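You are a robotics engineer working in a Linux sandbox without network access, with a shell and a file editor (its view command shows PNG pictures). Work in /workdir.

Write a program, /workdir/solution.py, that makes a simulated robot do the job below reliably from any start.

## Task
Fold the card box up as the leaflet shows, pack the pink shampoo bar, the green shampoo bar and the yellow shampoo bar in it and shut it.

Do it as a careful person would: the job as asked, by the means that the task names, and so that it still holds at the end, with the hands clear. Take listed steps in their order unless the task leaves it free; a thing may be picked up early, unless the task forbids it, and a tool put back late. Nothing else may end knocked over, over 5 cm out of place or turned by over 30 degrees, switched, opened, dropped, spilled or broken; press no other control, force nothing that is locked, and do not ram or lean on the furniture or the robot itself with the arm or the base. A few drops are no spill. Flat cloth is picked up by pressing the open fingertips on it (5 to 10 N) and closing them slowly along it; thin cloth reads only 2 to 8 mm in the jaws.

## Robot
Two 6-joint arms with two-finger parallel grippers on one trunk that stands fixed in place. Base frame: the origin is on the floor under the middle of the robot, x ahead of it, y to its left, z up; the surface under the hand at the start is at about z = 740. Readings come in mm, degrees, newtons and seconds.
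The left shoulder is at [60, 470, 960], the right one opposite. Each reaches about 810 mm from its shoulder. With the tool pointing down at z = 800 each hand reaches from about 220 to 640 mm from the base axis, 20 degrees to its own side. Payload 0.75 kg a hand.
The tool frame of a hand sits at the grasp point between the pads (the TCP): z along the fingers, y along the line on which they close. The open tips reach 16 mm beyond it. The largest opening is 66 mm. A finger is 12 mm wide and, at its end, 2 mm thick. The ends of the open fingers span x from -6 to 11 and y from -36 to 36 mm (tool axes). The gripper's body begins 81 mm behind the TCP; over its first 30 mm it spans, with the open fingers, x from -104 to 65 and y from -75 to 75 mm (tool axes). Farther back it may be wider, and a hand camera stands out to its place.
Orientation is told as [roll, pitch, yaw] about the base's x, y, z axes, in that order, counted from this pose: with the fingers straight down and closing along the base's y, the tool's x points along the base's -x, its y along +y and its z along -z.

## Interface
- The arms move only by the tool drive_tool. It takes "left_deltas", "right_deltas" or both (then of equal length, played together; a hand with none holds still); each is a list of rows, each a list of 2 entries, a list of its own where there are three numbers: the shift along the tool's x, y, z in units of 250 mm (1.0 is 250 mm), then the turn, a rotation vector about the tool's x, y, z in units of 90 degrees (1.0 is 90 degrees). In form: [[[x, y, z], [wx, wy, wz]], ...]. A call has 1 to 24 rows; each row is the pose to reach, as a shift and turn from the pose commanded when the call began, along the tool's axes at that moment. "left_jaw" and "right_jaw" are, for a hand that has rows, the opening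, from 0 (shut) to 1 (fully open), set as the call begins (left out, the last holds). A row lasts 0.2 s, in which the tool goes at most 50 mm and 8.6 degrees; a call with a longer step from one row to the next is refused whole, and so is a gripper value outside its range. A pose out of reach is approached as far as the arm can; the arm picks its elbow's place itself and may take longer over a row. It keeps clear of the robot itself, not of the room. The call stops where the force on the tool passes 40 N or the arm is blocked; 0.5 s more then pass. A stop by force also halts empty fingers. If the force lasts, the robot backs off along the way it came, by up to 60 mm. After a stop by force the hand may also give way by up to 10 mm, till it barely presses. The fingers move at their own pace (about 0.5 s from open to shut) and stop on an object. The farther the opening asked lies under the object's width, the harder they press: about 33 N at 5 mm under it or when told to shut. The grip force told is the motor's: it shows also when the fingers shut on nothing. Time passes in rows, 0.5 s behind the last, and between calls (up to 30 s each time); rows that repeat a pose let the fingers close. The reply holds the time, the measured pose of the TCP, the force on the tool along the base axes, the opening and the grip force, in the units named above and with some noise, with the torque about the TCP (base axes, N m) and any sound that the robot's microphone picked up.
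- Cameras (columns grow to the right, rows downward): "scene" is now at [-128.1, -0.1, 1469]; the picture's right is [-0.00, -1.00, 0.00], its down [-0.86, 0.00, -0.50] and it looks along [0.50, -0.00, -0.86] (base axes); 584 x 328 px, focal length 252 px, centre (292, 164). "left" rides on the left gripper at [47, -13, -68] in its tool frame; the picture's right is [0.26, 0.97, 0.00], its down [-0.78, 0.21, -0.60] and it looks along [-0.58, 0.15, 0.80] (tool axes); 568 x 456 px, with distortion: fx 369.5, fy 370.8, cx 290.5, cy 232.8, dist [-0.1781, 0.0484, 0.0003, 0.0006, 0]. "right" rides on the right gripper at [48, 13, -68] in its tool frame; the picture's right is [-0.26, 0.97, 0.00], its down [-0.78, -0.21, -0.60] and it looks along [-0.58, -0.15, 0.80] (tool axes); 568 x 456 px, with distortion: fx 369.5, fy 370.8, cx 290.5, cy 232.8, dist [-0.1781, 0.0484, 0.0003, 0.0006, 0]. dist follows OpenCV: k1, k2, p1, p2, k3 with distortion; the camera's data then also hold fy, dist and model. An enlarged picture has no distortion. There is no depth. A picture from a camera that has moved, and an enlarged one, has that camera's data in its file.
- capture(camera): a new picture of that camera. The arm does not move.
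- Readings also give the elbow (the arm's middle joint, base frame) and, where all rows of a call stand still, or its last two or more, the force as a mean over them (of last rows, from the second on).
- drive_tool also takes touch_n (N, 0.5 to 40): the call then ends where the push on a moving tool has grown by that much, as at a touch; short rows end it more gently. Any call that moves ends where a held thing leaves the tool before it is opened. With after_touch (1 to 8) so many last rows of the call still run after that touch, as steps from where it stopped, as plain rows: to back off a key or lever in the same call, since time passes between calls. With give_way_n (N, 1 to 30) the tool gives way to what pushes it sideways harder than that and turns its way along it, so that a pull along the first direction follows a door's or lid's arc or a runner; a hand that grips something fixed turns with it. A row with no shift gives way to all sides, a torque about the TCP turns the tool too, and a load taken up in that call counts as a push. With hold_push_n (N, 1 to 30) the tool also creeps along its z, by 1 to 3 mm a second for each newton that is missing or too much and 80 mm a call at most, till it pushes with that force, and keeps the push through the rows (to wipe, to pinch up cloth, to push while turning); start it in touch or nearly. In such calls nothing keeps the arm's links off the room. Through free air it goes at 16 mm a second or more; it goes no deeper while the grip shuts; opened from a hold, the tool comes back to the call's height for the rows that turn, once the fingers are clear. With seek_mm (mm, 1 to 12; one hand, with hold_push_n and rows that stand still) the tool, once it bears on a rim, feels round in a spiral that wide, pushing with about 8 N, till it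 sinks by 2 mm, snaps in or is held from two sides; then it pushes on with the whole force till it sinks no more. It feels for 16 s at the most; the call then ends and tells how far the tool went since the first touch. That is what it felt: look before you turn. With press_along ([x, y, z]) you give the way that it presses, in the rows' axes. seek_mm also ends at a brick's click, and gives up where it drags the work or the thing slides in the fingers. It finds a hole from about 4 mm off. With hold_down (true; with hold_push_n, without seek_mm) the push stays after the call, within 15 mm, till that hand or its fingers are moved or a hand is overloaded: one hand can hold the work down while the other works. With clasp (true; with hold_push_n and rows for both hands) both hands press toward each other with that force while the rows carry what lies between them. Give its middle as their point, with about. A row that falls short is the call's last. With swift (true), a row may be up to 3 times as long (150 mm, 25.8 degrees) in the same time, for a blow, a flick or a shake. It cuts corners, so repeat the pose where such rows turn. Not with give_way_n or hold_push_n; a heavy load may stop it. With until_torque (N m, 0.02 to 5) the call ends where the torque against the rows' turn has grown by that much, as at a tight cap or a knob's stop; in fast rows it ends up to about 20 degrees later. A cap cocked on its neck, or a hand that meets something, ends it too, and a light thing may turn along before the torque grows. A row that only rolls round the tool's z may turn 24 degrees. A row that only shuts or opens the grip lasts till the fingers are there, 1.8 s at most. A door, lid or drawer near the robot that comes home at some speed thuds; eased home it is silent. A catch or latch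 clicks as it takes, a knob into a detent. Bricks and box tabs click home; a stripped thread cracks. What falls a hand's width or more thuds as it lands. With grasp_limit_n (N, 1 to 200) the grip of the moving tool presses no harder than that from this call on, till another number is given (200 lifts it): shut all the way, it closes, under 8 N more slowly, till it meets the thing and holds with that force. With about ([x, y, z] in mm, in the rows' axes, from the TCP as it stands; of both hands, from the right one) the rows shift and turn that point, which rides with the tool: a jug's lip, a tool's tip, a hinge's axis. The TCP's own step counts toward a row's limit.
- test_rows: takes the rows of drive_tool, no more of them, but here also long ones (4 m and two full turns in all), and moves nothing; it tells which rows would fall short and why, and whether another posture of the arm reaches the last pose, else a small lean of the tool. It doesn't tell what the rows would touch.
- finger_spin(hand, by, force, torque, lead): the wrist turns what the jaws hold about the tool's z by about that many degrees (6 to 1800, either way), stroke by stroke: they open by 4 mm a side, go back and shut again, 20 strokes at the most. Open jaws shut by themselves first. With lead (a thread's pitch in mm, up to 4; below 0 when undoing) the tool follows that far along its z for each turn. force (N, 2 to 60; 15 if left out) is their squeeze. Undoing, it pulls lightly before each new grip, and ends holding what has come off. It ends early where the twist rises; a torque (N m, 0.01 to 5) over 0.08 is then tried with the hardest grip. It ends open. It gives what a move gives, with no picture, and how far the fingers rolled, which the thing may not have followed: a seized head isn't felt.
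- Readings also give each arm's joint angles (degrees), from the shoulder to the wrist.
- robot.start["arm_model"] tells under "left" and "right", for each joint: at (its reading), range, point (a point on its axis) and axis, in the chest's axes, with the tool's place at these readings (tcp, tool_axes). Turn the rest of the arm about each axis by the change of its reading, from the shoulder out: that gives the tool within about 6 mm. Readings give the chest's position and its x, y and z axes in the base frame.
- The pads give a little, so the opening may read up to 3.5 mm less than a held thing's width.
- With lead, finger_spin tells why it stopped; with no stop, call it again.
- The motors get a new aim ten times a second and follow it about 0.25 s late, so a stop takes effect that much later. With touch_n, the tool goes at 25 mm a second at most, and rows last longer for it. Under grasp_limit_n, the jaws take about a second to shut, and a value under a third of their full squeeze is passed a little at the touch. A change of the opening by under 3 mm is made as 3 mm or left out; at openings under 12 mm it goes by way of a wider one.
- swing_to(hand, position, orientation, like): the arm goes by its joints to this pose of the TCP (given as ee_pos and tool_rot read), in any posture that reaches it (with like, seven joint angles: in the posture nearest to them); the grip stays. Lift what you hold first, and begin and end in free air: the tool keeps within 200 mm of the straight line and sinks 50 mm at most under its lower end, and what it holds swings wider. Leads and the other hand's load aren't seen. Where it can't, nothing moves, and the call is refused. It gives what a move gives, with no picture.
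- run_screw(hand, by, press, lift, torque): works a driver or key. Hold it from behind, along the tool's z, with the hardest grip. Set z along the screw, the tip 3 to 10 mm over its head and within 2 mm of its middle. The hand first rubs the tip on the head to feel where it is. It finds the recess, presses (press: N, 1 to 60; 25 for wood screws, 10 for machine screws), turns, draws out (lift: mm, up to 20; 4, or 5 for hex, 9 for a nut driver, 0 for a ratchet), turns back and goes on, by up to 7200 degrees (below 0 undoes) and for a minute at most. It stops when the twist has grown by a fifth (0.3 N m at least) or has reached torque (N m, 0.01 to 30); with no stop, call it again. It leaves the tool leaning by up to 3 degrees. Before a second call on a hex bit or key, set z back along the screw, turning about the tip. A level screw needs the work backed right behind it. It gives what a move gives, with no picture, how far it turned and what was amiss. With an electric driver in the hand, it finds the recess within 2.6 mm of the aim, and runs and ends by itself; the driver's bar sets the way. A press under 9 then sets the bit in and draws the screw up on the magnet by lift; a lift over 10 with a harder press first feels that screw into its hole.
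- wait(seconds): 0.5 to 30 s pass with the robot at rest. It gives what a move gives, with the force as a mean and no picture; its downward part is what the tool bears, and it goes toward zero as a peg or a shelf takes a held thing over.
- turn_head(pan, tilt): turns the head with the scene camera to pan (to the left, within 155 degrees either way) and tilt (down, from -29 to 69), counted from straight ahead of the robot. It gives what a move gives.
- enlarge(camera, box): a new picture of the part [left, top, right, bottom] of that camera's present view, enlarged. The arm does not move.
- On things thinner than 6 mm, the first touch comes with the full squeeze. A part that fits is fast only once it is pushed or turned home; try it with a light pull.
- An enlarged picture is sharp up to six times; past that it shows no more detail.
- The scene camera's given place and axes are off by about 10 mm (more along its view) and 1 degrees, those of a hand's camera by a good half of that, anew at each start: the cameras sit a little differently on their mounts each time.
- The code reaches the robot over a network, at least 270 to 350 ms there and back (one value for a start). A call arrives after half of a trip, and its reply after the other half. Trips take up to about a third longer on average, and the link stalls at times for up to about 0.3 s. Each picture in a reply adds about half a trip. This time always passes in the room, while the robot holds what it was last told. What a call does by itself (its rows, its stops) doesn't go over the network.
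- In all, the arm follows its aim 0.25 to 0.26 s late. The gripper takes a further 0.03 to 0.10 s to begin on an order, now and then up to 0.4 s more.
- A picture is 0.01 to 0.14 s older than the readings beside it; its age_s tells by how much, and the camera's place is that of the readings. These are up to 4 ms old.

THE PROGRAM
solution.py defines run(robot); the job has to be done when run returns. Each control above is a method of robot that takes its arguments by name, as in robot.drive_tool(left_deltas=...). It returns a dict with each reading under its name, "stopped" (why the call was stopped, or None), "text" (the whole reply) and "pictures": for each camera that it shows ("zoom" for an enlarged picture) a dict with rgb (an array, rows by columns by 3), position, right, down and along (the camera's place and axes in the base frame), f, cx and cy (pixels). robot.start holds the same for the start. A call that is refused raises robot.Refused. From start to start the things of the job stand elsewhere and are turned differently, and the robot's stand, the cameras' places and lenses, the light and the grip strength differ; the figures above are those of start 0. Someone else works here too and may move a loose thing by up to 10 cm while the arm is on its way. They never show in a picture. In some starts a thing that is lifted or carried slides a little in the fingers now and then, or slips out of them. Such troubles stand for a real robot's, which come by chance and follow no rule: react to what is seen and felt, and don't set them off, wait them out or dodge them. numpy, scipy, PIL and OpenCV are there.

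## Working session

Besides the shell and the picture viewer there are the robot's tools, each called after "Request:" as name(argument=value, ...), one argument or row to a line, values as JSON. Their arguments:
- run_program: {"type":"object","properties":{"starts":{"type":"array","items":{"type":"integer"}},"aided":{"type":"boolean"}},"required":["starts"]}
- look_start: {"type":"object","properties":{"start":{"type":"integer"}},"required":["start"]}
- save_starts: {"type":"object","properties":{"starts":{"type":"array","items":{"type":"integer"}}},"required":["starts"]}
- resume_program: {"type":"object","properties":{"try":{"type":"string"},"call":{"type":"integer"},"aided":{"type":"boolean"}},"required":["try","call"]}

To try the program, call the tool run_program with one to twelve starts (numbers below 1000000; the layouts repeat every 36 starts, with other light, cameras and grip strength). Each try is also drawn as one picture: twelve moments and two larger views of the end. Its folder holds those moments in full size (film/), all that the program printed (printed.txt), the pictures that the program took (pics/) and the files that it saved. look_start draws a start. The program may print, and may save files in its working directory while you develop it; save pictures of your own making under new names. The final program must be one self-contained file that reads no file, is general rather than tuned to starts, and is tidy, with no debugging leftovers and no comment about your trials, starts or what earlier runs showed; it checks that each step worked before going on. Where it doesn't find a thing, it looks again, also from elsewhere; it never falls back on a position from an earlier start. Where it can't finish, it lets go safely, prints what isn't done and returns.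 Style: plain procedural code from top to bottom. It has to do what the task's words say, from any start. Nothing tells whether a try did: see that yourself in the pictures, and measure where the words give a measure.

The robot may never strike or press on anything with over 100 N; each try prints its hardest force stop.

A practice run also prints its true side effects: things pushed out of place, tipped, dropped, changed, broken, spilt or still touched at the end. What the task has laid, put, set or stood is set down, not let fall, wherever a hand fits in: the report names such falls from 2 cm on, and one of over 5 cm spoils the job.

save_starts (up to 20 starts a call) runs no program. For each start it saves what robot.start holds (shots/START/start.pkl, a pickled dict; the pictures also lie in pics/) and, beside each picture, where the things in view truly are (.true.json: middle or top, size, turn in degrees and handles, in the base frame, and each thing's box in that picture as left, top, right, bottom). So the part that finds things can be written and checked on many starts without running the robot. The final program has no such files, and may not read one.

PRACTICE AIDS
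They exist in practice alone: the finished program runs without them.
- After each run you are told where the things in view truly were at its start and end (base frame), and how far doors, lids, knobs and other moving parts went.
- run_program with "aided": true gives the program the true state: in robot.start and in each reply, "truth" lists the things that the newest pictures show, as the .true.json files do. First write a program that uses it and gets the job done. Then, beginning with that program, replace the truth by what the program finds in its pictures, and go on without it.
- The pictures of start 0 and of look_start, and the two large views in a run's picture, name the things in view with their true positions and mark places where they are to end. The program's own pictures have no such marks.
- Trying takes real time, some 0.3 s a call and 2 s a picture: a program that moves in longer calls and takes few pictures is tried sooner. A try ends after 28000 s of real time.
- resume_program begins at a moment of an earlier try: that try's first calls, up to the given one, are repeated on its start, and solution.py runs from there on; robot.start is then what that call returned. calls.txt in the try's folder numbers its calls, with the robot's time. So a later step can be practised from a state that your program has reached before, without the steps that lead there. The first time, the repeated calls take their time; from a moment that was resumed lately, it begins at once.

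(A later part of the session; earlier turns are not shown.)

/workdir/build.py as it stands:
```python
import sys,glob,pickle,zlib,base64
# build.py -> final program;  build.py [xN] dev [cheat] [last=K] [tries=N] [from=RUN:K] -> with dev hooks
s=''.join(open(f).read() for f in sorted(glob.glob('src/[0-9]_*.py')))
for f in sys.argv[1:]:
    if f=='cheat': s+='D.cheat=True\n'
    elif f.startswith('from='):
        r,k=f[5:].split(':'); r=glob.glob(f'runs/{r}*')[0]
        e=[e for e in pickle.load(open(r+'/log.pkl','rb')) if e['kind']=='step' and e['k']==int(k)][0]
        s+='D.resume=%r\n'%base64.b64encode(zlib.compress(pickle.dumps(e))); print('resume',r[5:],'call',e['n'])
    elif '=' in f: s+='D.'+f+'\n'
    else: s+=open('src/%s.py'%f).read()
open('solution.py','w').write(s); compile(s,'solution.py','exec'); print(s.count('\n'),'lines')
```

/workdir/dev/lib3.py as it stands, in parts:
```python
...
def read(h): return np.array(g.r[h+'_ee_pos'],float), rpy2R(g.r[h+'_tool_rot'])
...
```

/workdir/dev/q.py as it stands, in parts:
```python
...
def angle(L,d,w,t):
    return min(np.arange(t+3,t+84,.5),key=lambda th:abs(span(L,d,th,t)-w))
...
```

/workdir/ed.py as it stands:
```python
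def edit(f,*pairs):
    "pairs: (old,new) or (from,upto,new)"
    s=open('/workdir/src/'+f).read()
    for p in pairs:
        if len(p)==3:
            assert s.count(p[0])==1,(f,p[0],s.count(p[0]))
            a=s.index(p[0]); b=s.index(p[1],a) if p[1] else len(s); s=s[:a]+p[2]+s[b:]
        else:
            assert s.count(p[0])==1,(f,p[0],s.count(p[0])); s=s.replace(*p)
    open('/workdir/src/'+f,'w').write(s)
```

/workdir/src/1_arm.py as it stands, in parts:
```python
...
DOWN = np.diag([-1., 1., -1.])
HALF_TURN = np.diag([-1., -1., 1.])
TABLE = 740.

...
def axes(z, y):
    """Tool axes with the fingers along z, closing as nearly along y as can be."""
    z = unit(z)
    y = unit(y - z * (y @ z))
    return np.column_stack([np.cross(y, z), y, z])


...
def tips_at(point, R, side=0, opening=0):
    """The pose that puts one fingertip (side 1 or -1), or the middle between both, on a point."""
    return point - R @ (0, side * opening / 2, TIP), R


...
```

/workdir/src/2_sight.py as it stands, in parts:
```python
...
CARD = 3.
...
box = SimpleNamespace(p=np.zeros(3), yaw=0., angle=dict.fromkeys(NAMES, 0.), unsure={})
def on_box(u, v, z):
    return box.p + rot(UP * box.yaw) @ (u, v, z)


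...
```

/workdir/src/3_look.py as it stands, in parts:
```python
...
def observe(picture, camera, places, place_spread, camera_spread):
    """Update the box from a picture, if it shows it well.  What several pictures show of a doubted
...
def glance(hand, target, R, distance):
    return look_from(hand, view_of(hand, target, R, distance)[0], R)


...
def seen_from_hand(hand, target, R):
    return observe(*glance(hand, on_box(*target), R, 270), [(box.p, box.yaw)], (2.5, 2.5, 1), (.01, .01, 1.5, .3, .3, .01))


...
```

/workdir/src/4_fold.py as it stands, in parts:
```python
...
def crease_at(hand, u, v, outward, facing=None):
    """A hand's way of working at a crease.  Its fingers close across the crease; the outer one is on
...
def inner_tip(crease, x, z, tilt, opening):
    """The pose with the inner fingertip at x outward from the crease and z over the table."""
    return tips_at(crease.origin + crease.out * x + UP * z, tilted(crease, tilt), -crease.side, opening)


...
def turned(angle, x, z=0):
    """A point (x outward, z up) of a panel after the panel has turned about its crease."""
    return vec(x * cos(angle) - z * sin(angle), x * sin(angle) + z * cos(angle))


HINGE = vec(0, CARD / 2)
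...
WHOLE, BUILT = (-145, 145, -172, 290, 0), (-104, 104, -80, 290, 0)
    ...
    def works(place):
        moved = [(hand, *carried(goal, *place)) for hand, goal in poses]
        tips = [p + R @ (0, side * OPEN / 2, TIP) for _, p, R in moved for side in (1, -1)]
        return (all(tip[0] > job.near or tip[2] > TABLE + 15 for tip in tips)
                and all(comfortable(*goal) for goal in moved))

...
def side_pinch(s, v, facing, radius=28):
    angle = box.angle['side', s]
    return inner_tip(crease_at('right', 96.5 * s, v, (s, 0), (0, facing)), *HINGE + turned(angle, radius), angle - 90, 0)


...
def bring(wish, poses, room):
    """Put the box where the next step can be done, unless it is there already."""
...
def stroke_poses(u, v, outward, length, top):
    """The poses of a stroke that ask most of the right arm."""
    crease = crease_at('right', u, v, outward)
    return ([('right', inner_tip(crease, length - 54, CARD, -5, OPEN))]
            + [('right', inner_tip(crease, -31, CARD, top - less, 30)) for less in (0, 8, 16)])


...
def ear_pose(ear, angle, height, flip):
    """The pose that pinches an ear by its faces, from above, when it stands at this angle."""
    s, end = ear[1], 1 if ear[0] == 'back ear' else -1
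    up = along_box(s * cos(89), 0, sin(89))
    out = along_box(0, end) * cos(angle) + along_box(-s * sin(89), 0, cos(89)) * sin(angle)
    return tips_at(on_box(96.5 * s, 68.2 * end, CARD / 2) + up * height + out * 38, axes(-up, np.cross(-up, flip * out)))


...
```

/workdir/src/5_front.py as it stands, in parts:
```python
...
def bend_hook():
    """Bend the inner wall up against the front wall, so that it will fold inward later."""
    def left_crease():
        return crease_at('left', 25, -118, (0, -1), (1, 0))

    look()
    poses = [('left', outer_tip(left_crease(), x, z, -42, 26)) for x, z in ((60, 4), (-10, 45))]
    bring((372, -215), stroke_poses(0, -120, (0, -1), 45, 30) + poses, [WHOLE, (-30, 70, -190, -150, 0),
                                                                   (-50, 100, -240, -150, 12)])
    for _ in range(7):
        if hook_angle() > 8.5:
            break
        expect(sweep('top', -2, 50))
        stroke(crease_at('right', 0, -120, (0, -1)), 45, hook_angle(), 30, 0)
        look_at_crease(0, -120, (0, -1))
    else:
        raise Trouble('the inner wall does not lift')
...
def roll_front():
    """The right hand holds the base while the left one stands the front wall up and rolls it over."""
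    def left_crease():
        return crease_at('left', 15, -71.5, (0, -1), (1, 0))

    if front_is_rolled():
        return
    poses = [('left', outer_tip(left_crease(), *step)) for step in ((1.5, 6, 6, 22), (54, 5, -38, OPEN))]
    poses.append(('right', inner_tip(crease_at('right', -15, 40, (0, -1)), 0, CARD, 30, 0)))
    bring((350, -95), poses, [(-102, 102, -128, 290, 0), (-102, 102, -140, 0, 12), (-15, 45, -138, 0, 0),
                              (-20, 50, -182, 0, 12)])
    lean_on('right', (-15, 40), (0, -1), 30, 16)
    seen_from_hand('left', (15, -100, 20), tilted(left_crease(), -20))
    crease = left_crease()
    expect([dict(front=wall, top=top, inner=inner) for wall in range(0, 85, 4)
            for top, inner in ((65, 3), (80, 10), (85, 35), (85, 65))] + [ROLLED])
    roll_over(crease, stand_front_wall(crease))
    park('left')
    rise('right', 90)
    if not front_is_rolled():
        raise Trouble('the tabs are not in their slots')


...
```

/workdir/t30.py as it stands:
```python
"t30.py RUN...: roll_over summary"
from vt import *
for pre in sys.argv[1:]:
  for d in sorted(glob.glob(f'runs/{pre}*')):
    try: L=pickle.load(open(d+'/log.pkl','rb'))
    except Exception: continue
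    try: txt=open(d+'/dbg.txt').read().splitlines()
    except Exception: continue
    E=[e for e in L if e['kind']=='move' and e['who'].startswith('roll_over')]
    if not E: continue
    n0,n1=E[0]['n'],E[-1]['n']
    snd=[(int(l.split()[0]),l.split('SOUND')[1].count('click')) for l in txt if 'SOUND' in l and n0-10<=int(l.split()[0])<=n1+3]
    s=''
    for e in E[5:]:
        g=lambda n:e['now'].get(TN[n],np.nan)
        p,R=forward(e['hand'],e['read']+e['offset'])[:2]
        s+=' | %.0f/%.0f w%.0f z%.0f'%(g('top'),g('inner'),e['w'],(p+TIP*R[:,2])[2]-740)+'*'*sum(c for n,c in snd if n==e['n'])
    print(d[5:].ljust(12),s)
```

Request:
resume_program(
  try="089_start34",
  call=429,
  aided=true,
)

```text
start 34: the program ran to its end; ended at 1133 s after 46 calls; force stops 0; side effects: none; picture: runs/091_start34/film.png
truly, at the start (base frame, mm): card box middle [406.0, -108.0, 741.0], turned -159.0 degrees; shampoo bar middle [525.0, 228.0, 759.0], turned 118.0 degrees; card box inside top [407.0, -110.0, 743.0], turned -159.0 degrees; shampoo bar middle [441.0, 194.0, 759.0], turned 104.0 degrees; shampoo bar middle [358.0, 161.0, 759.0], turned 115.0 degrees; card box back wall middle [441.0, -196.0, 741.0], turned to -0.0 degrees (shut 90.0, open 0.0); card box right side middle [295.0, -152.0, 741.0], turned to 0.0 degrees (shut 90.0, open 0.0); card box front wall middle [372.0, -21.0, 741.0], turned to -0.0 degrees (shut 90.0, open 0.0); card box right back ear middle [330.0, -239.0, 741.0], turned to 0.0 degrees (shut 90.0, open 0.0); card box wall top middle [363.0, 3.0, 741.0], turned to -0.0 degrees (shut 90.0, open 0.0); card box left side middle [517.0, -65.0, 741.0], turned to 0.0 degrees (shut 90.0, open 0.0); card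 box right front ear middle [260.0, -62.0, 741.0], turned to -0.0 degrees (shut 90.0, open 0.0); card box left back ear middle [551.0, -152.0, 741.0], turned to 0.0 degrees (shut 90.0, open 0.0); card box lid middle [473.0, -279.0, 741.0], turned to 0.0 degrees (shut 90.0, open 0.0); card box inner wall middle [353.0, 27.0, 741.0], turned to 0.0 degrees (shut 90.0, open 0.0); card box left front ear middle [482.0, 25.0, 741.0], turned to -0.0 degrees (shut 90.0, open 0.0)
truly, at the end (base frame, mm): card box middle [347.0, -95.0, 742.0], turned -180.0 degrees; shampoo bar middle [525.0, 228.0, 759.0], turned 118.0 degrees; card box inside top [347.0, -97.0, 743.0], turned -180.0 degrees; shampoo bar middle [441.0, 194.0, 759.0], turned 104.0 degrees; shampoo bar middle [358.0, 161.0, 759.0], turned 115.0 degrees; card box lid flap middle [347.0, -363.0, 742.0], turned to 0.0 degrees (shut 90.0, open 0.0); card box lid middle [347.0, -279.0, 742.0], turned to -0.0 degrees (shut 90.0, open 0.0); card box right lid wing middle [238.0, -281.0, 742.0], turned to 0.1 degrees (shut 90.0, open 0.0); card box left lid wing middle [456.0, -281.0, 742.0], turned to 0.1 degrees (shut 90.0, open 0.0); card box back wall middle [347.0, -190.0, 742.0], turned to -0.0 degrees (shut 90.0, open 0.0); card box right back ear middle [275.0, -163.0, 764.0], turned to 90.6 degrees (shut 90.0, open 0.0); drying board middle [441.0, 194.0, 744.0], turned 112.0 degrees; card box left back ear middle [418.0, -164.0, 764.0], turned to 89.9 degrees (shut 90.0, open 0.0)
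truly, parts that move: card box back wall turns from 90 (shut) to 0 (open) degrees: -0 at the start, -0.2 to 1.7 on the way, -0 at the end; card box right side turns from 90 (shut) to 0 (open) degrees: 0 at the start, 0 to 90.5 on the way, 88.8 at the end; card box front wall turns from 90 (shut) to 0 (open) degrees: -0 at the start, -0 to 90.7 on the way, 89.4 at the end; card box right back ear turns from 90 (shut) to 0 (open) degrees: 0 at the start, 0 to 90.6 on the way, 90.6 at the end; card box wall top turns from 90 (shut) to 0 (open) degrees: -0 at the start, -0 to 98.8 on the way, 82.2 at the end; card box left side turns from 90 (shut) to 0 (open) degrees: 0 at the start, 0 to 90.4 on the way, 88.7 at the end; card box right front ear turns from 90 (shut) to 0 (open) degrees: -0 at the start, -0 to 93.7 on the way, 89.6 at the end; card box left back ear turns from 90 (shut) to 0 (open) degrees: 0 at the start, 0 to 89.9 on the way, 89.9 at the end
The box is folded, packed and shut.
```

```bash
cd /workdir; export OMP_NUM_THREADS=1 OPENBLAS_NUM_THREADS=1; python3 t30.py 091; python3 mv.py 091_start34 459 480 F T I | cut -c1-120
```

```text
091_start34   | 99/40 w38 z15 | 98/57 w28 z8 | 93/66 w24 z8 | 79/89 w17 z10 | 74/94 w18 z9 | 71/108 w10 z9 | 77/104 w9 z8 | 82/97 w14 z4** | 82/97 w22 z17 | 82/97 w50 z16 | 82/97 w50 z85
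459 l roll_over:1406   tip   18  -55  15.2 err   3  -1 -11.4 w 38.2 f  1 F 91 T 99 I 40
460 l roll_over:1408   tip   19  -58   7.6 err   4   4 -5.5 w 27.7 f  5 F 90 T 98 I 57
461 l roll_over:1413   tip   18  -60   7.5 err   3   4 -0.3 w 24.5 f 22 F 89 T 93 I 66
462 l roll_over:1416   tip   18  -63   9.7 err   3   1 -0.5 w 16.6 f 24 F 89 T 79 I 89
463 l roll_over:1417   tip   18  -63   8.6 err   3   0  1.1 w 17.8 f 24 F 90 T 74 I 94
464 l roll_over:1416   tip   18  -66   8.8 err   3   1 -0.8 w 10.4 f 19 F 90 T 71 I 108
465 l roll_over:1417   tip   18  -67   8.3 err   3   0 -1.0 w  9.1 f 16 F 90 T 77 I 104
466 l roll_over:1422   tip   17  -68   3.7 err   2  -1  1.3 w 14.1 f  0 F 89 T 82 I 97
467 l roll_over:1424   tip   15  -69  17.5 err   0  -3  0.3 w 21.9 f  0 F 89 T 82 I 97
468 l roll_over:1424   tip   16  -62  16.1 err   1  -0 -1.1 w 49.9 f  0 F 89 T 82 I 97
469 l roll_over:1425   tip   15  -63  85.0 err   0  -1  0.7 w 49.9 f  0 F 89 T 82 I 97
470 l roll_front:1452  tip    8  -50 224.0 err   1  -1 -2.0 w 49.9 f  0 F 89 T 82 I 97
471 l roll_front:1452  tip   39 -559 273.8 err   2   1 -0.2 w 65.9 f  0 F 89 T 82 I 97
472 r roll_front:1453  tip  -17   39  96.3 err  -3  -1  1.4 w  0.0 f 19 F 89 T 82 I 97
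473 r look:925         tip  -30   31 213.5 err  -3  -0  6.1 w  0.0 f 19 F 89 T 82 I 97
474 r look:925         tip   47  378 278.0 err   1  -2  4.0 w 65.8 f  0 F nan T nan I nan
```

```bash
cd /workdir; cp -r src bak/src_091; cat src/2_sight.py; python3 build.py; awk 'length>120 {print FILENAME": "FNR": "length}' src/[0-9]*.py; python3 - <<'EOF'
import ast,re
s=open('solution.py').read(); t=ast.parse(s)
names=[]
for n in t.body:
    if isinstance(n,(ast.FunctionDef,ast.ClassDef)): names.append(n.name)
    elif isinstance(n,ast.Assign):
        for x in ast.walk(n.targets[0]):
            if isinstance(x,ast.Name): names.append(x.id)
print('unused',[n for n in names if len(re.findall(r'\b'+n+r'\b',s))<2])
import collections; print('dups',[n for n,c in collections.Counter(names).items() if c>1])
EOF
python3 -m pyflakes solution.py 2>&1 | head
```

```text
# ---------------------------------------------------------------- the box as hinged panels

CARD = 3.


def mirrored(half):
    return [(-u, v) for u, v in half] + half[::-1]


def list_panels():
    """Each panel's parent, a point on its crease, its outward direction and its flat outline."""
    tabbed = [(93, -123.4), (91, -165.1), (70.5, -165.1), (69, -168.2), (37, -168.2), (35.5, -165.1)]
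    panels = {
        'base': (None, (0, 0), (0, 0), mirrored([(96.5, 71.5), (96.5, -71.5)])),
        'front': ('base', (0, -71.5), (0, -1), mirrored([(98, -71.5), (98, -116.6)])),
        'top': ('front', (0, -116.6), (0, -1), mirrored([(94, -116.6), (94, -123.4)])),
        'inner': ('top', (0, -123.4), (0, -1), mirrored(tabbed)),
        'back': ('base', (0, 71.5), (0, 1), mirrored([(96.5, 116.6), (96.5, 71.5)])),
        'lid': ('back', (0, 116.6), (0, 1), mirrored([(92.3, 249.6), (92.3, 116.6)])),
        'flap': ('lid', (0, 249.6), (0, 1), mirrored([(75.4, 286.3), (86.5, 249.6)]))}
    wing = [(92.3, 123.5), (101, 124.5), (112, 133.5), (121.5, 146), (128, 164), (128, 229.6), (92.3, 242.6)]
    front_ear = [(99.3, -68.2), (99.3, -126), (129.3, -126), (139.8, -106.5), (139.8, -68.2)]
    back_ear = [(139.8, 68.2), (139.8, 100), (129.3, 120.6), (99.3, 120.6), (99.3, 68.2)]
    side = [(96.5, -68.2), (141.5, -68.2), (141.5, 68.2), (96.5, 68.2)]
    for s in (1, -1):
        for name, parent, at, out, outline in (
                ('side', 'base', (96.5, 0), (s, 0), side),
                ('wing', 'lid', (92.3, 190), (s, 0), wing),
                ('front ear', ('side', s), (120, -68.2), (0, -1), front_ear),
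                ('back ear', ('side', s), (120, 68.2), (0, 1), back_ear)):
            panels[name, s] = (parent, (s * at[0], at[1]), out, [(s * u, v) for u, v in outline[::s]])
    return {name: (parent, vec(*at, CARD / 2), vec(*out, 0), np.array(outline, float))
            for name, (parent, at, out, outline) in panels.items()}


PANELS = list_panels()
NAMES = list(PANELS)
CUT, CREASE, SLOT = range(3)


def list_marks():
    """Points along all cut edges, creases and slots: place, direction, kind and panel."""
    lines = [(vec(38 * s, -64), vec(68 * s, -64), SLOT, 0) for s in (1, -1)]
    for k, (name, (_, _, _, outline)) in enumerate(PANELS.items()):
        for a, b in zip(outline, np.roll(outline, -1, 0)):
            hinges = [other for other, (parent, at, out, _) in PANELS.items() if name in (other, parent)
                      and parent and max(abs((end - at[:2]) @ out[:2]) for end in (a, b)) < .1]
            if hinges in ([], [name]) and np.linalg.norm(b - a) > 12:
                lines.append((a, b, CREASE if hinges else CUT, k))
    marks = []
    for a, b, kind, k in lines:
        length = np.linalg.norm(b - a)
        for x in np.linspace(4.5, length - 4.5, int(length / 6)):
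            marks.append((*(a + unit(b - a) * x), CARD / 2, *unit(b - a), 0, kind, k))
    marks = np.array(marks)
    return SimpleNamespace(at=marks[:, :3], along=marks[:, 3:6], kind=marks[:, 6], panel=marks[:, 7].astype(int))


def draw_blank():
    """A map of the flat blank, one cell to the mm, that holds each panel's number."""
    cells = np.full((600, 600), -1, np.int32)
    for k, (_, _, _, outline) in enumerate(PANELS.values()):
        cv2.fillPoly(cells, [np.int32((outline + 300) * 16)], k, shift=4)
    return cells


MARKS = list_marks()
BLANK = draw_blank()
box = SimpleNamespace(p=np.zeros(3), yaw=0., angle=dict.fromkeys(NAMES, 0.), unsure={})


def on_box(u, v, z):
    return box.p + rot(UP * box.yaw) @ (u, v, z)


def along_box(u, v, z=0):
    return rot(UP * box.yaw) @ (u, v, z)


def folded(angle):
    """The rotation and shift that take each panel from the flat blank to its place."""
    turns, shifts = [np.eye(3)], [np.zeros(3)]
    for name, (parent, at, out, _) in list(PANELS.items())[1:]:
        k, R = NAMES.index(parent), rot(vec(out[1], -out[0], 0) * angle[name])
        turns.append(turns[k] @ R)
        shifts.append(shifts[k] + turns[k] @ (at - R @ at))
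    return np.array(turns), np.array(shifts)


def placed(frames, panel, points):
    return np.einsum('nij,nj->ni', frames[0][panel], points) + frames[1][panel]


def hanging_on(names):
    """These panels and all that hang on them."""
    moved = set(names)
    for name, (parent, *_) in PANELS.items():
        if parent in moved:
            moved.add(name)
    return moved


def borne_by(names):
    """Which marks move with these panels."""
    return np.isin(MARKS.panel, [NAMES.index(name) for name in hanging_on(names)])


def crossings(frames, eye, points, panel):
    """Whether another panel lies before each point as seen from the eye, and whether one lies behind."""
    before, behind = np.zeros(len(points), bool), np.zeros(len(points), bool)
    for k, (R, shift) in enumerate(zip(*frames)):
        start, ray = (eye - shift) @ R, (points - eye) @ R
        for face in (0, CARD):
            s = (face - start[2]) / np.where(np.abs(ray[:, 2]) < 1e-6, 1e-6, ray[:, 2])
            cell = np.clip(start[:2] + s[:, None] * ray[:, :2] + 300.5, 0, 599).astype(int)
            hit = (BLANK[cell[:, 1], cell[:, 0]] == k) & (panel != k) & (s > 0)
            before |= hit & (s < 1)
            behind |= hit & (s >= 1)
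    return before, behind


# ---------------------------------------------------------------- finding the box in a picture

def camera_of(picture):
    """The pose of the camera as it is told."""
    u, _, v = np.linalg.svd(np.column_stack([picture[key] for key in ('right', 'down', 'along')]))
    return vec(*picture['position']), u @ v


def project(picture, camera, points):
    d = (points - camera[0]) @ camera[1]
    depth = np.maximum(d[..., 2], 1)
    x, y = d[..., 0] / depth, d[..., 1] / depth
    r2 = x * x + y * y
    k1, k2, p1, p2, k3 = picture.get('dist', np.zeros(5))
    scale = 1 + r2 * (k1 + r2 * (k2 + r2 * k3))
    x, y = x * scale + 2 * p1 * x * y + p2 * (r2 + 2 * x * x), y * scale + p1 * (r2 + 2 * y * y) + 2 * p2 * x * y
    pixels = np.stack([picture['f'] * x + picture['cx'], picture.get('fy', picture['f']) * y + picture['cy']], -1)
    return np.where((r2 < 2.5)[..., None], pixels, -1e4)


def sample(image, pixels):
    flat = np.float32(pixels).reshape(len(pixels), -1, 2)
    values = cv2.remap(image, flat[..., 0], flat[..., 1], cv2.INTER_LINEAR, borderValue=(0, 0, 0, 0))
    return values.reshape(*pixels.shape[:-1], -1)


def rays_of(picture, pixels):
    """The directions, in the camera's axes, in which these pixels look."""
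    K = np.array([[picture['f'], 0, picture['cx']], [0, picture.get('fy', picture['f']), picture['cy']], [0, 0, 1]])
    flat = cv2.undistortPoints(np.float64(pixels).reshape(-1, 1, 2), K, vec(*picture.get('dist', np.zeros(5))))
    return np.dstack([flat, np.ones(len(flat))[:, None]]).reshape(*np.shape(pixels)[:-1], 3)


def meets(camera, rays, solid):
    """Which rays meet a convex solid, given as rows (a, b, c, d) for a x + b y + c z <= d."""
    solid = np.array(solid, float)
    closing = rays @ (solid[:, :3] @ camera[1]).T + 1e-9
    distance = (solid[:, 3] - solid[:, :3] @ camera[0]) / closing
    return np.where(closing < 0, distance, 0).max(-1).clip(0) < np.where(closing > 0, distance, 1e9).min(-1)


def prepare(picture, solids):
    """Add layers to a picture: lightness, brownness, where the robot does not hide things, and hue
    relative to the table.  solids are known parts of the robot, each with the camera's pose in its frame."""
    colour = np.log(cv2.GaussianBlur(np.float32(picture['rgb']), (0, 0), .7) + 4)
    light, warm = colour.mean(2), colour[..., 0] - colour[..., 2]
    bright = np.percentile(light, 80)
    grey = cv2.GaussianBlur(warm, (0, 0), 2) < .62 * np.median(warm[light > bright - .3])
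    black = np.uint8((light < bright - .75) & grey | (light < bright - 1.45))
    black = cv2.morphologyEx(black, cv2.MORPH_OPEN, np.ones((11, 11)))
    rows, columns = light.shape
    rays = rays_of(picture, np.dstack(np.meshgrid(np.arange(1.5, columns, 4), np.arange(1.5, rows, 4))))
    for camera, solid in solids:
        black |= cv2.resize(np.uint8(meets(camera, rays, solid)), (columns, rows))
    clear = 1 - cv2.dilate(black, np.ones((7, 7)))
    hue = -np.diff(colour, axis=2)
    hue -= np.median(hue[light > np.percentile(light, 65)], axis=0)
    return {**picture, 'layers': np.dstack([light, warm - .3 * light, np.float32(clear)]), 'hue': hue}


def in_box_frame(camera, p, yaw):
    R = rot(UP * yaw)
    return (camera[0] - p) @ R, R.T @ camera[1]


def visible_marks(picture, eye, angle, chosen):
    """How the chosen marks should look from a camera in the box frame; hidden ones are left out."""
    frames = folded(angle)
    index = np.flatnonzero(chosen)
    panel, kind = MARKS.panel[index], MARKS.kind[index]
    point = placed(frames, panel, MARKS.at[index])
    along, face = np.einsum('nij,nj->ni', frames[0][panel], MARKS.along[index]), frames[0][panel, :, 2]
    out, view = np.cross(along, face), eye[0] - point
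    bend = np.abs([angle[NAMES[k]] for k in panel])
    rounded = (kind == CREASE) & (bend > 25)
    aside = np.cross(along, view)
    aside *= (np.sign((aside * out).sum(1)) / np.linalg.norm(aside, axis=1))[:, None]
    out = np.where(rounded[:, None], aside, out)
    edge_shows = (kind == CUT) & ((out * view).sum(1) > 0)
    face_side = np.sign((face * view).sum(1))
    lift = np.where(edge_shows | rounded | (kind == SLOT), 0, face_side * CARD / 2)
    point = point + face * lift[:, None] + out * rounded[:, None] * CARD / 2
    pixel = project(picture, eye, point)
    step, step_out, step_face = (project(picture, eye, point + d) - pixel for d in (along, out, face))
    normal = step[:, ::-1] * (1, -1) / (np.linalg.norm(step, axis=1, keepdims=True) + 1e-9)
    normal *= np.where((step_out * normal).sum(1) < 0, -1, 1)[:, None]
    scale = (step_out * normal).sum(1)
    edge = (kind == CUT) | rounded
    band = np.where(edge, edge_shows * CARD * np.abs((step_face * normal).sum(1)), 3 * scale)
    hidden, _ = crossings(frames, eye[0], point + np.where(edge[:, None], out, face), panel)
    outlined = edge & (scale > .3) & ~np.logical_or(*crossings(frames, eye[0], point + 4 * out, panel))
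    keep = (~hidden & (pixel > 4).all(1) & (pixel < vec(*picture['rgb'].shape[1::-1]) - 5).all(1)
            & (np.linalg.norm(step, axis=1) > .25)
            & np.where(edge, (band > 1) | outlined, (band > 1) & (bend < 12) & (face_side > 0)))
    fields = dict(index=index, panel=panel, edge=edge, point=point, pixel=pixel, step=step, normal=normal, band=band,
                  open=outlined, fluted=edge_shows & (np.abs(MARKS.along[index, 1]) > .6),
                  flat_point=MARKS.at[index] + lift[:, None] * UP)
    return SimpleNamespace(**{name: values[keep] for name, values in fields.items()})


def evidence(picture, marks, reach):
    """How much each mark looks as it should, at each pixel up to reach across it; nan where hidden.
    A cut edge shows as a dark line, as a row of flutes, or as a step from brown to the table's colour."""
    across = marks.band[:, None] * vec(-.5, -.2, .2, .5) + vec(-1.5, 0, 0, 1.5)
    across = np.arange(-reach, reach + 1)[None, :, None] + across[:, None, :]
    pixels = (marks.pixel[:, None, None, None] + across[..., None, None] * marks.normal[:, None, None, None]
              + np.linspace(-5, 5, 9)[:, None] * marks.step[:, None, None, None])
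    samples = sample(picture['layers'], pixels)
    light, brown, clear = np.moveaxis(samples.mean(3), -1, 0)
    ripple = np.abs(np.diff(samples[..., 0], 2, axis=3)).mean(3)
    dark_line = (np.minimum(light[..., 0], light[..., 3]) - light[..., 1:3].mean(-1)) * np.where(
        marks.edge, np.clip(marks.band - .5, 0, 1) / .2, 1 / .06)[:, None]
    flutes = (ripple[..., 1:3].mean(-1) - np.maximum(ripple[..., 0], ripple[..., 3])) / .04
    fluted = (marks.fluted * np.clip(marks.band - 1.2, 0, 1))[:, None]
    colour_step = np.minimum((brown[..., 0] - brown[..., 3]) / .12, 2) * marks.open[:, None]
    value = (1 - fluted) * dark_line + fluted * (np.minimum(flutes, 3) + .3 * dark_line.clip(0, 1)) + colour_step
    return np.where(clear.min(-1) > .99, value, np.nan)


def search(picture, camera, reach, yaws, skip=(), cell=2.):
    """The best place of the box near its last one, by sliding its marks over a view from above."""
    n, r = int((340 + reach) / cell), int(reach / cell)
    y, x = np.mgrid[-n:n + 1, -n:n + 1] * cell
    pixels = project(picture, camera, box.p + np.dstack([x, y, np.full_like(x, CARD / 2)]))
    light, brown, clear = cv2.split(picture['layers'])
    lines = cv2.morphologyEx(light, cv2.MORPH_BLACKHAT, np.ones((9, 9)))
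    lines, brown, clear = cv2.split(sample(cv2.GaussianBlur(np.dstack([lines, brown, clear]), (0, 0), 1.2), pixels))
    clear = cv2.erode(np.float32(clear > .99), np.ones((5, 5)))
    slope = np.dstack(np.gradient(cv2.GaussianBlur(brown, (0, 0), 1))[::-1])
    slope = cv2.GaussianBlur(slope * (clear / (np.linalg.norm(slope, axis=2) + .015))[..., None], (0, 0), 1)
    lines = clear * lines / (lines + .15)
    lines = 2 * (cv2.GaussianBlur(lines, (0, 0), 1) - cv2.GaussianBlur(lines, (0, 0), 5))
    wide = dict(f=1e3, cx=2e3, cy=2e3, rgb=np.empty((4000, 4000, 0)))
    best = (-np.inf,)
    for yaw in yaws:
        eye, R = in_box_frame(camera, box.p, yaw), rot(UP * yaw)
        marks = visible_marks(wide, eye, box.angle, ~borne_by(skip))
        rays = [np.c_[(marks.pixel + d - 2e3) / 1e3, np.ones(len(marks.pixel))] @ (R @ eye[1]).T
                for d in (0, marks.step, marks.normal)]
        at, ahead, beside = ((R @ eye[0] + ray * (CARD / 2 - eye[0][2]) / np.minimum(ray[:, 2:], -.01))[:, :2]
                             for ray in rays)
        score = np.zeros((2 * r + 1, 2 * r + 1), np.float32)
        for (i, j), step, out, band, is_open in zip(np.int32(at / cell + n + .5), ahead - at, beside - at,
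                                                    marks.band * marks.edge, marks.open):
            if r <= min(i, j) and max(i, j) <= 2 * n - r:
                window = np.s_[j - r:j + r + 1, i - r:i + r + 1]
                normal = unit((step[1], -step[0]))
                if is_open:
                    score -= slope[window] @ np.float32(normal * np.sign(normal @ out))
                if band > 1:
                    score += lines[window]
        j, i = np.unravel_index(score.argmax(), score.shape)
        if score[j, i] > best[0]:
            best = (score[j, i], box.p + vec(i - r, j - r, 0) * cell, yaw)
    return best[1:]


def supports(picture, eye, angle, options):
    """How well the picture bears out the edges of each of several sets of angles.  Edges that belong
    to the rest of the box count for nothing."""
    chosen = borne_by(options[0])
    rest = visible_marks(picture, eye, angle, ~chosen)
    taken = np.zeros(picture['rgb'].shape[:2], np.uint8)
    strokes = rest.pixel[rest.edge, None] + rest.step[rest.edge, None] * vec(-3, 3)[:, None]
    cv2.polylines(taken, list(np.int32(strokes.round())), False, 1, 4)

    def support(shape):
        marks = visible_marks(picture, eye, {**angle, **shape}, chosen)
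        if len(marks.index) == 0:
            return 0
        own = marks.edge & (taken[tuple(np.int32(marks.pixel.round()).T[::-1])] == 0)
        return np.nansum((np.clip(evidence(picture, marks, 1).max(1), 0, 1.5) - .4) * own)

    return np.array([support(shape) for shape in options])


def refine(picture, camera, p, yaw, angle, spread, skip=(), reaches=(8, 5, 3, 3)):
    """Fit the model to the picture's edges.  spread tells how far the box (x, y, yaw), the camera
    (shift, turn) and each crease may be from the values given."""
    free = np.flatnonzero(spread)
    x = np.zeros(len(spread))

    def state(x):
        moved = (camera[0] + x[3:6], rot(x[6:9]) @ camera[1])
        bent = {name: angle[name] + d for name, d in zip(NAMES, x[9:])}
        return in_box_frame(moved, p + vec(x[0], x[1], 0), yaw + x[2]), bent

    def across(x, marks):
        eye, bent = state(x)
        return (project(picture, eye, placed(folded(bent), marks.panel, marks.flat_point)) * marks.normal).sum(1)

    for reach in reaches:
        marks = visible_marks(picture, *state(x), ~borne_by(skip))
        if len(marks.index) < 15:
            return None
        value = evidence(picture, marks, reach)
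        shown = ~np.isnan(value[:, reach - 1:reach + 2]).any(1)
        value = np.pad(value, ((0, 0), (1, 1)), constant_values=np.nan)
        peak = np.nan_to_num(value[:, 1:-1], nan=-9).argmax(1) + 1
        low, top, high = (value[np.arange(len(peak)), peak + d] for d in (-1, 0, 1))
        found = (top > .35) & (low + high < 2 * top)
        shift = np.where(found, peak - 1 - reach + (low - high) / (2 * (low + high) - 4 * top - 1e-9), 0)
        error = -shift
        here = across(x, marks)
        J = np.array([across(x + .05 * np.eye(len(x))[k], marks) - here for k in free]).T / .05
        for _ in range(6):
            weight = found * np.where(marks.edge, 1, .5) / (1 + (error * 4 / reach) ** 2)
            information = J.T @ (J * weight[:, None]) + np.diag(spread[free] ** -2.)
            change = -np.linalg.solve(information, J.T @ (weight * error) + x[free] / spread[free] ** 2)
            x[free] += change
            error = error + J @ change
    doubt = np.zeros(len(x))
    doubt[free] = np.sqrt(np.diag(np.linalg.inv(information)))
    cut = shown & marks.edge
    matched = cut & found & (np.abs(error) < 1.5)
    return SimpleNamespace(p=p + vec(x[0], x[1], 0), yaw=yaw + x[2], angle=state(x)[1], eye=state(x)[0],
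                           doubt=doubt, information=information, marks=marks, error=error,
                           shown=marks.index[cut], matched=marks.index[matched],
                           quality=matched.sum() / (cut.sum() + 8))
1997 lines
src/3_look.py: 239: 123
src/4_fold.py: 132: 121
src/4_fold.py: 333: 121
unused ['HALF_TURN', 'run']
dups []
python3.13: No module named pyflakes
```

```bash
cd /workdir; grep -n HALF_TURN *.py src/*.py | grep -v solution; sed -n 239p src/3_look.py; sed -n '132p;333p' src/4_fold.py; cat > /tmp/e.py <<'EOF'
from ed import edit
edit('1_arm.py',("HALF_TURN = np.diag([-1., -1., 1.])\n",""))
edit('3_look.py',("    return observe(*glance(hand, on_box(*target), R, 270), [(box.p, box.yaw)], (2.5, 2.5, 1), (.01, .01, 1.5, .3, .3, .01))",
"    picture, camera = glance(hand, on_box(*target), R, 270)\n    return observe(picture, camera, [(box.p, box.yaw)], (2.5, 2.5, 1), (.01, .01, 1.5, .3, .3, .01))"))
edit('4_fold.py',("""    angle = box.angle['side', s]
    return inner_tip(crease_at('right', 96.5 * s, v, (s, 0), (0, facing)), *HINGE + turned(angle, radius), angle - 90, 0)""",
"""    crease, angle = crease_at('right', 96.5 * s, v, (s, 0), (0, facing)), box.angle['side', s]
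    return inner_tip(crease, *HINGE + turned(angle, radius), angle - 90, 0)"""),
("""    return tips_at(on_box(96.5 * s, 68.2 * end, CARD / 2) + up * height + out * 38, axes(-up, np.cross(-up, flip * out)))""",
"""    at = on_box(96.5 * s, 68.2 * end, CARD / 2) + up * height + out * 38
    return tips_at(at, axes(-up, np.cross(-up, flip * out)))"""))
edit('5_front.py',("""    bring((372, -215), stroke_poses(0, -120, (0, -1), 45, 30) + poses, [WHOLE, (-30, 70, -190, -150, 0),
                                                                   (-50, 100, -240, -150, 12)])""",
"""    room = [WHOLE, (-30, 70, -190, -150, 0), (-50, 100, -240, -150, 12)]
    bring((372, -215), stroke_poses(0, -120, (0, -1), 45, 30) + poses, room)"""),
("""    bring((350, -95), poses, [(-102, 102, -128, 290, 0), (-102, 102, -140, 0, 12), (-15, 45, -138, 0, 0),
                              (-20, 50, -182, 0, 12)])""",
"""    room = [(-102, 102, -128, 290, 0), (-102, 102, -140, 0, 12), (-15, 45, -138, 0, 0), (-20, 50, -182, 0, 12)]
    bring((350, -95), poses, room)"""))
EOF
python3 /tmp/e.py; python3 build.py; awk 'length>120 {print FILENAME": "FNR": "length}' src/[0-9]*.py
```

```text
src/1_arm.py:25:HALF_TURN = np.diag([-1., -1., 1.])
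    return observe(*glance(hand, on_box(*target), R, 270), [(box.p, box.yaw)], (2.5, 2.5, 1), (.01, .01, 1.5, .3, .3, .01))
    return inner_tip(crease_at('right', 96.5 * s, v, (s, 0), (0, facing)), *HINGE + turned(angle, radius), angle - 90, 0)
    return tips_at(on_box(96.5 * s, 68.2 * end, CARD / 2) + up * height + out * 38, axes(-up, np.cross(-up, flip * out)))
1998 lines
```

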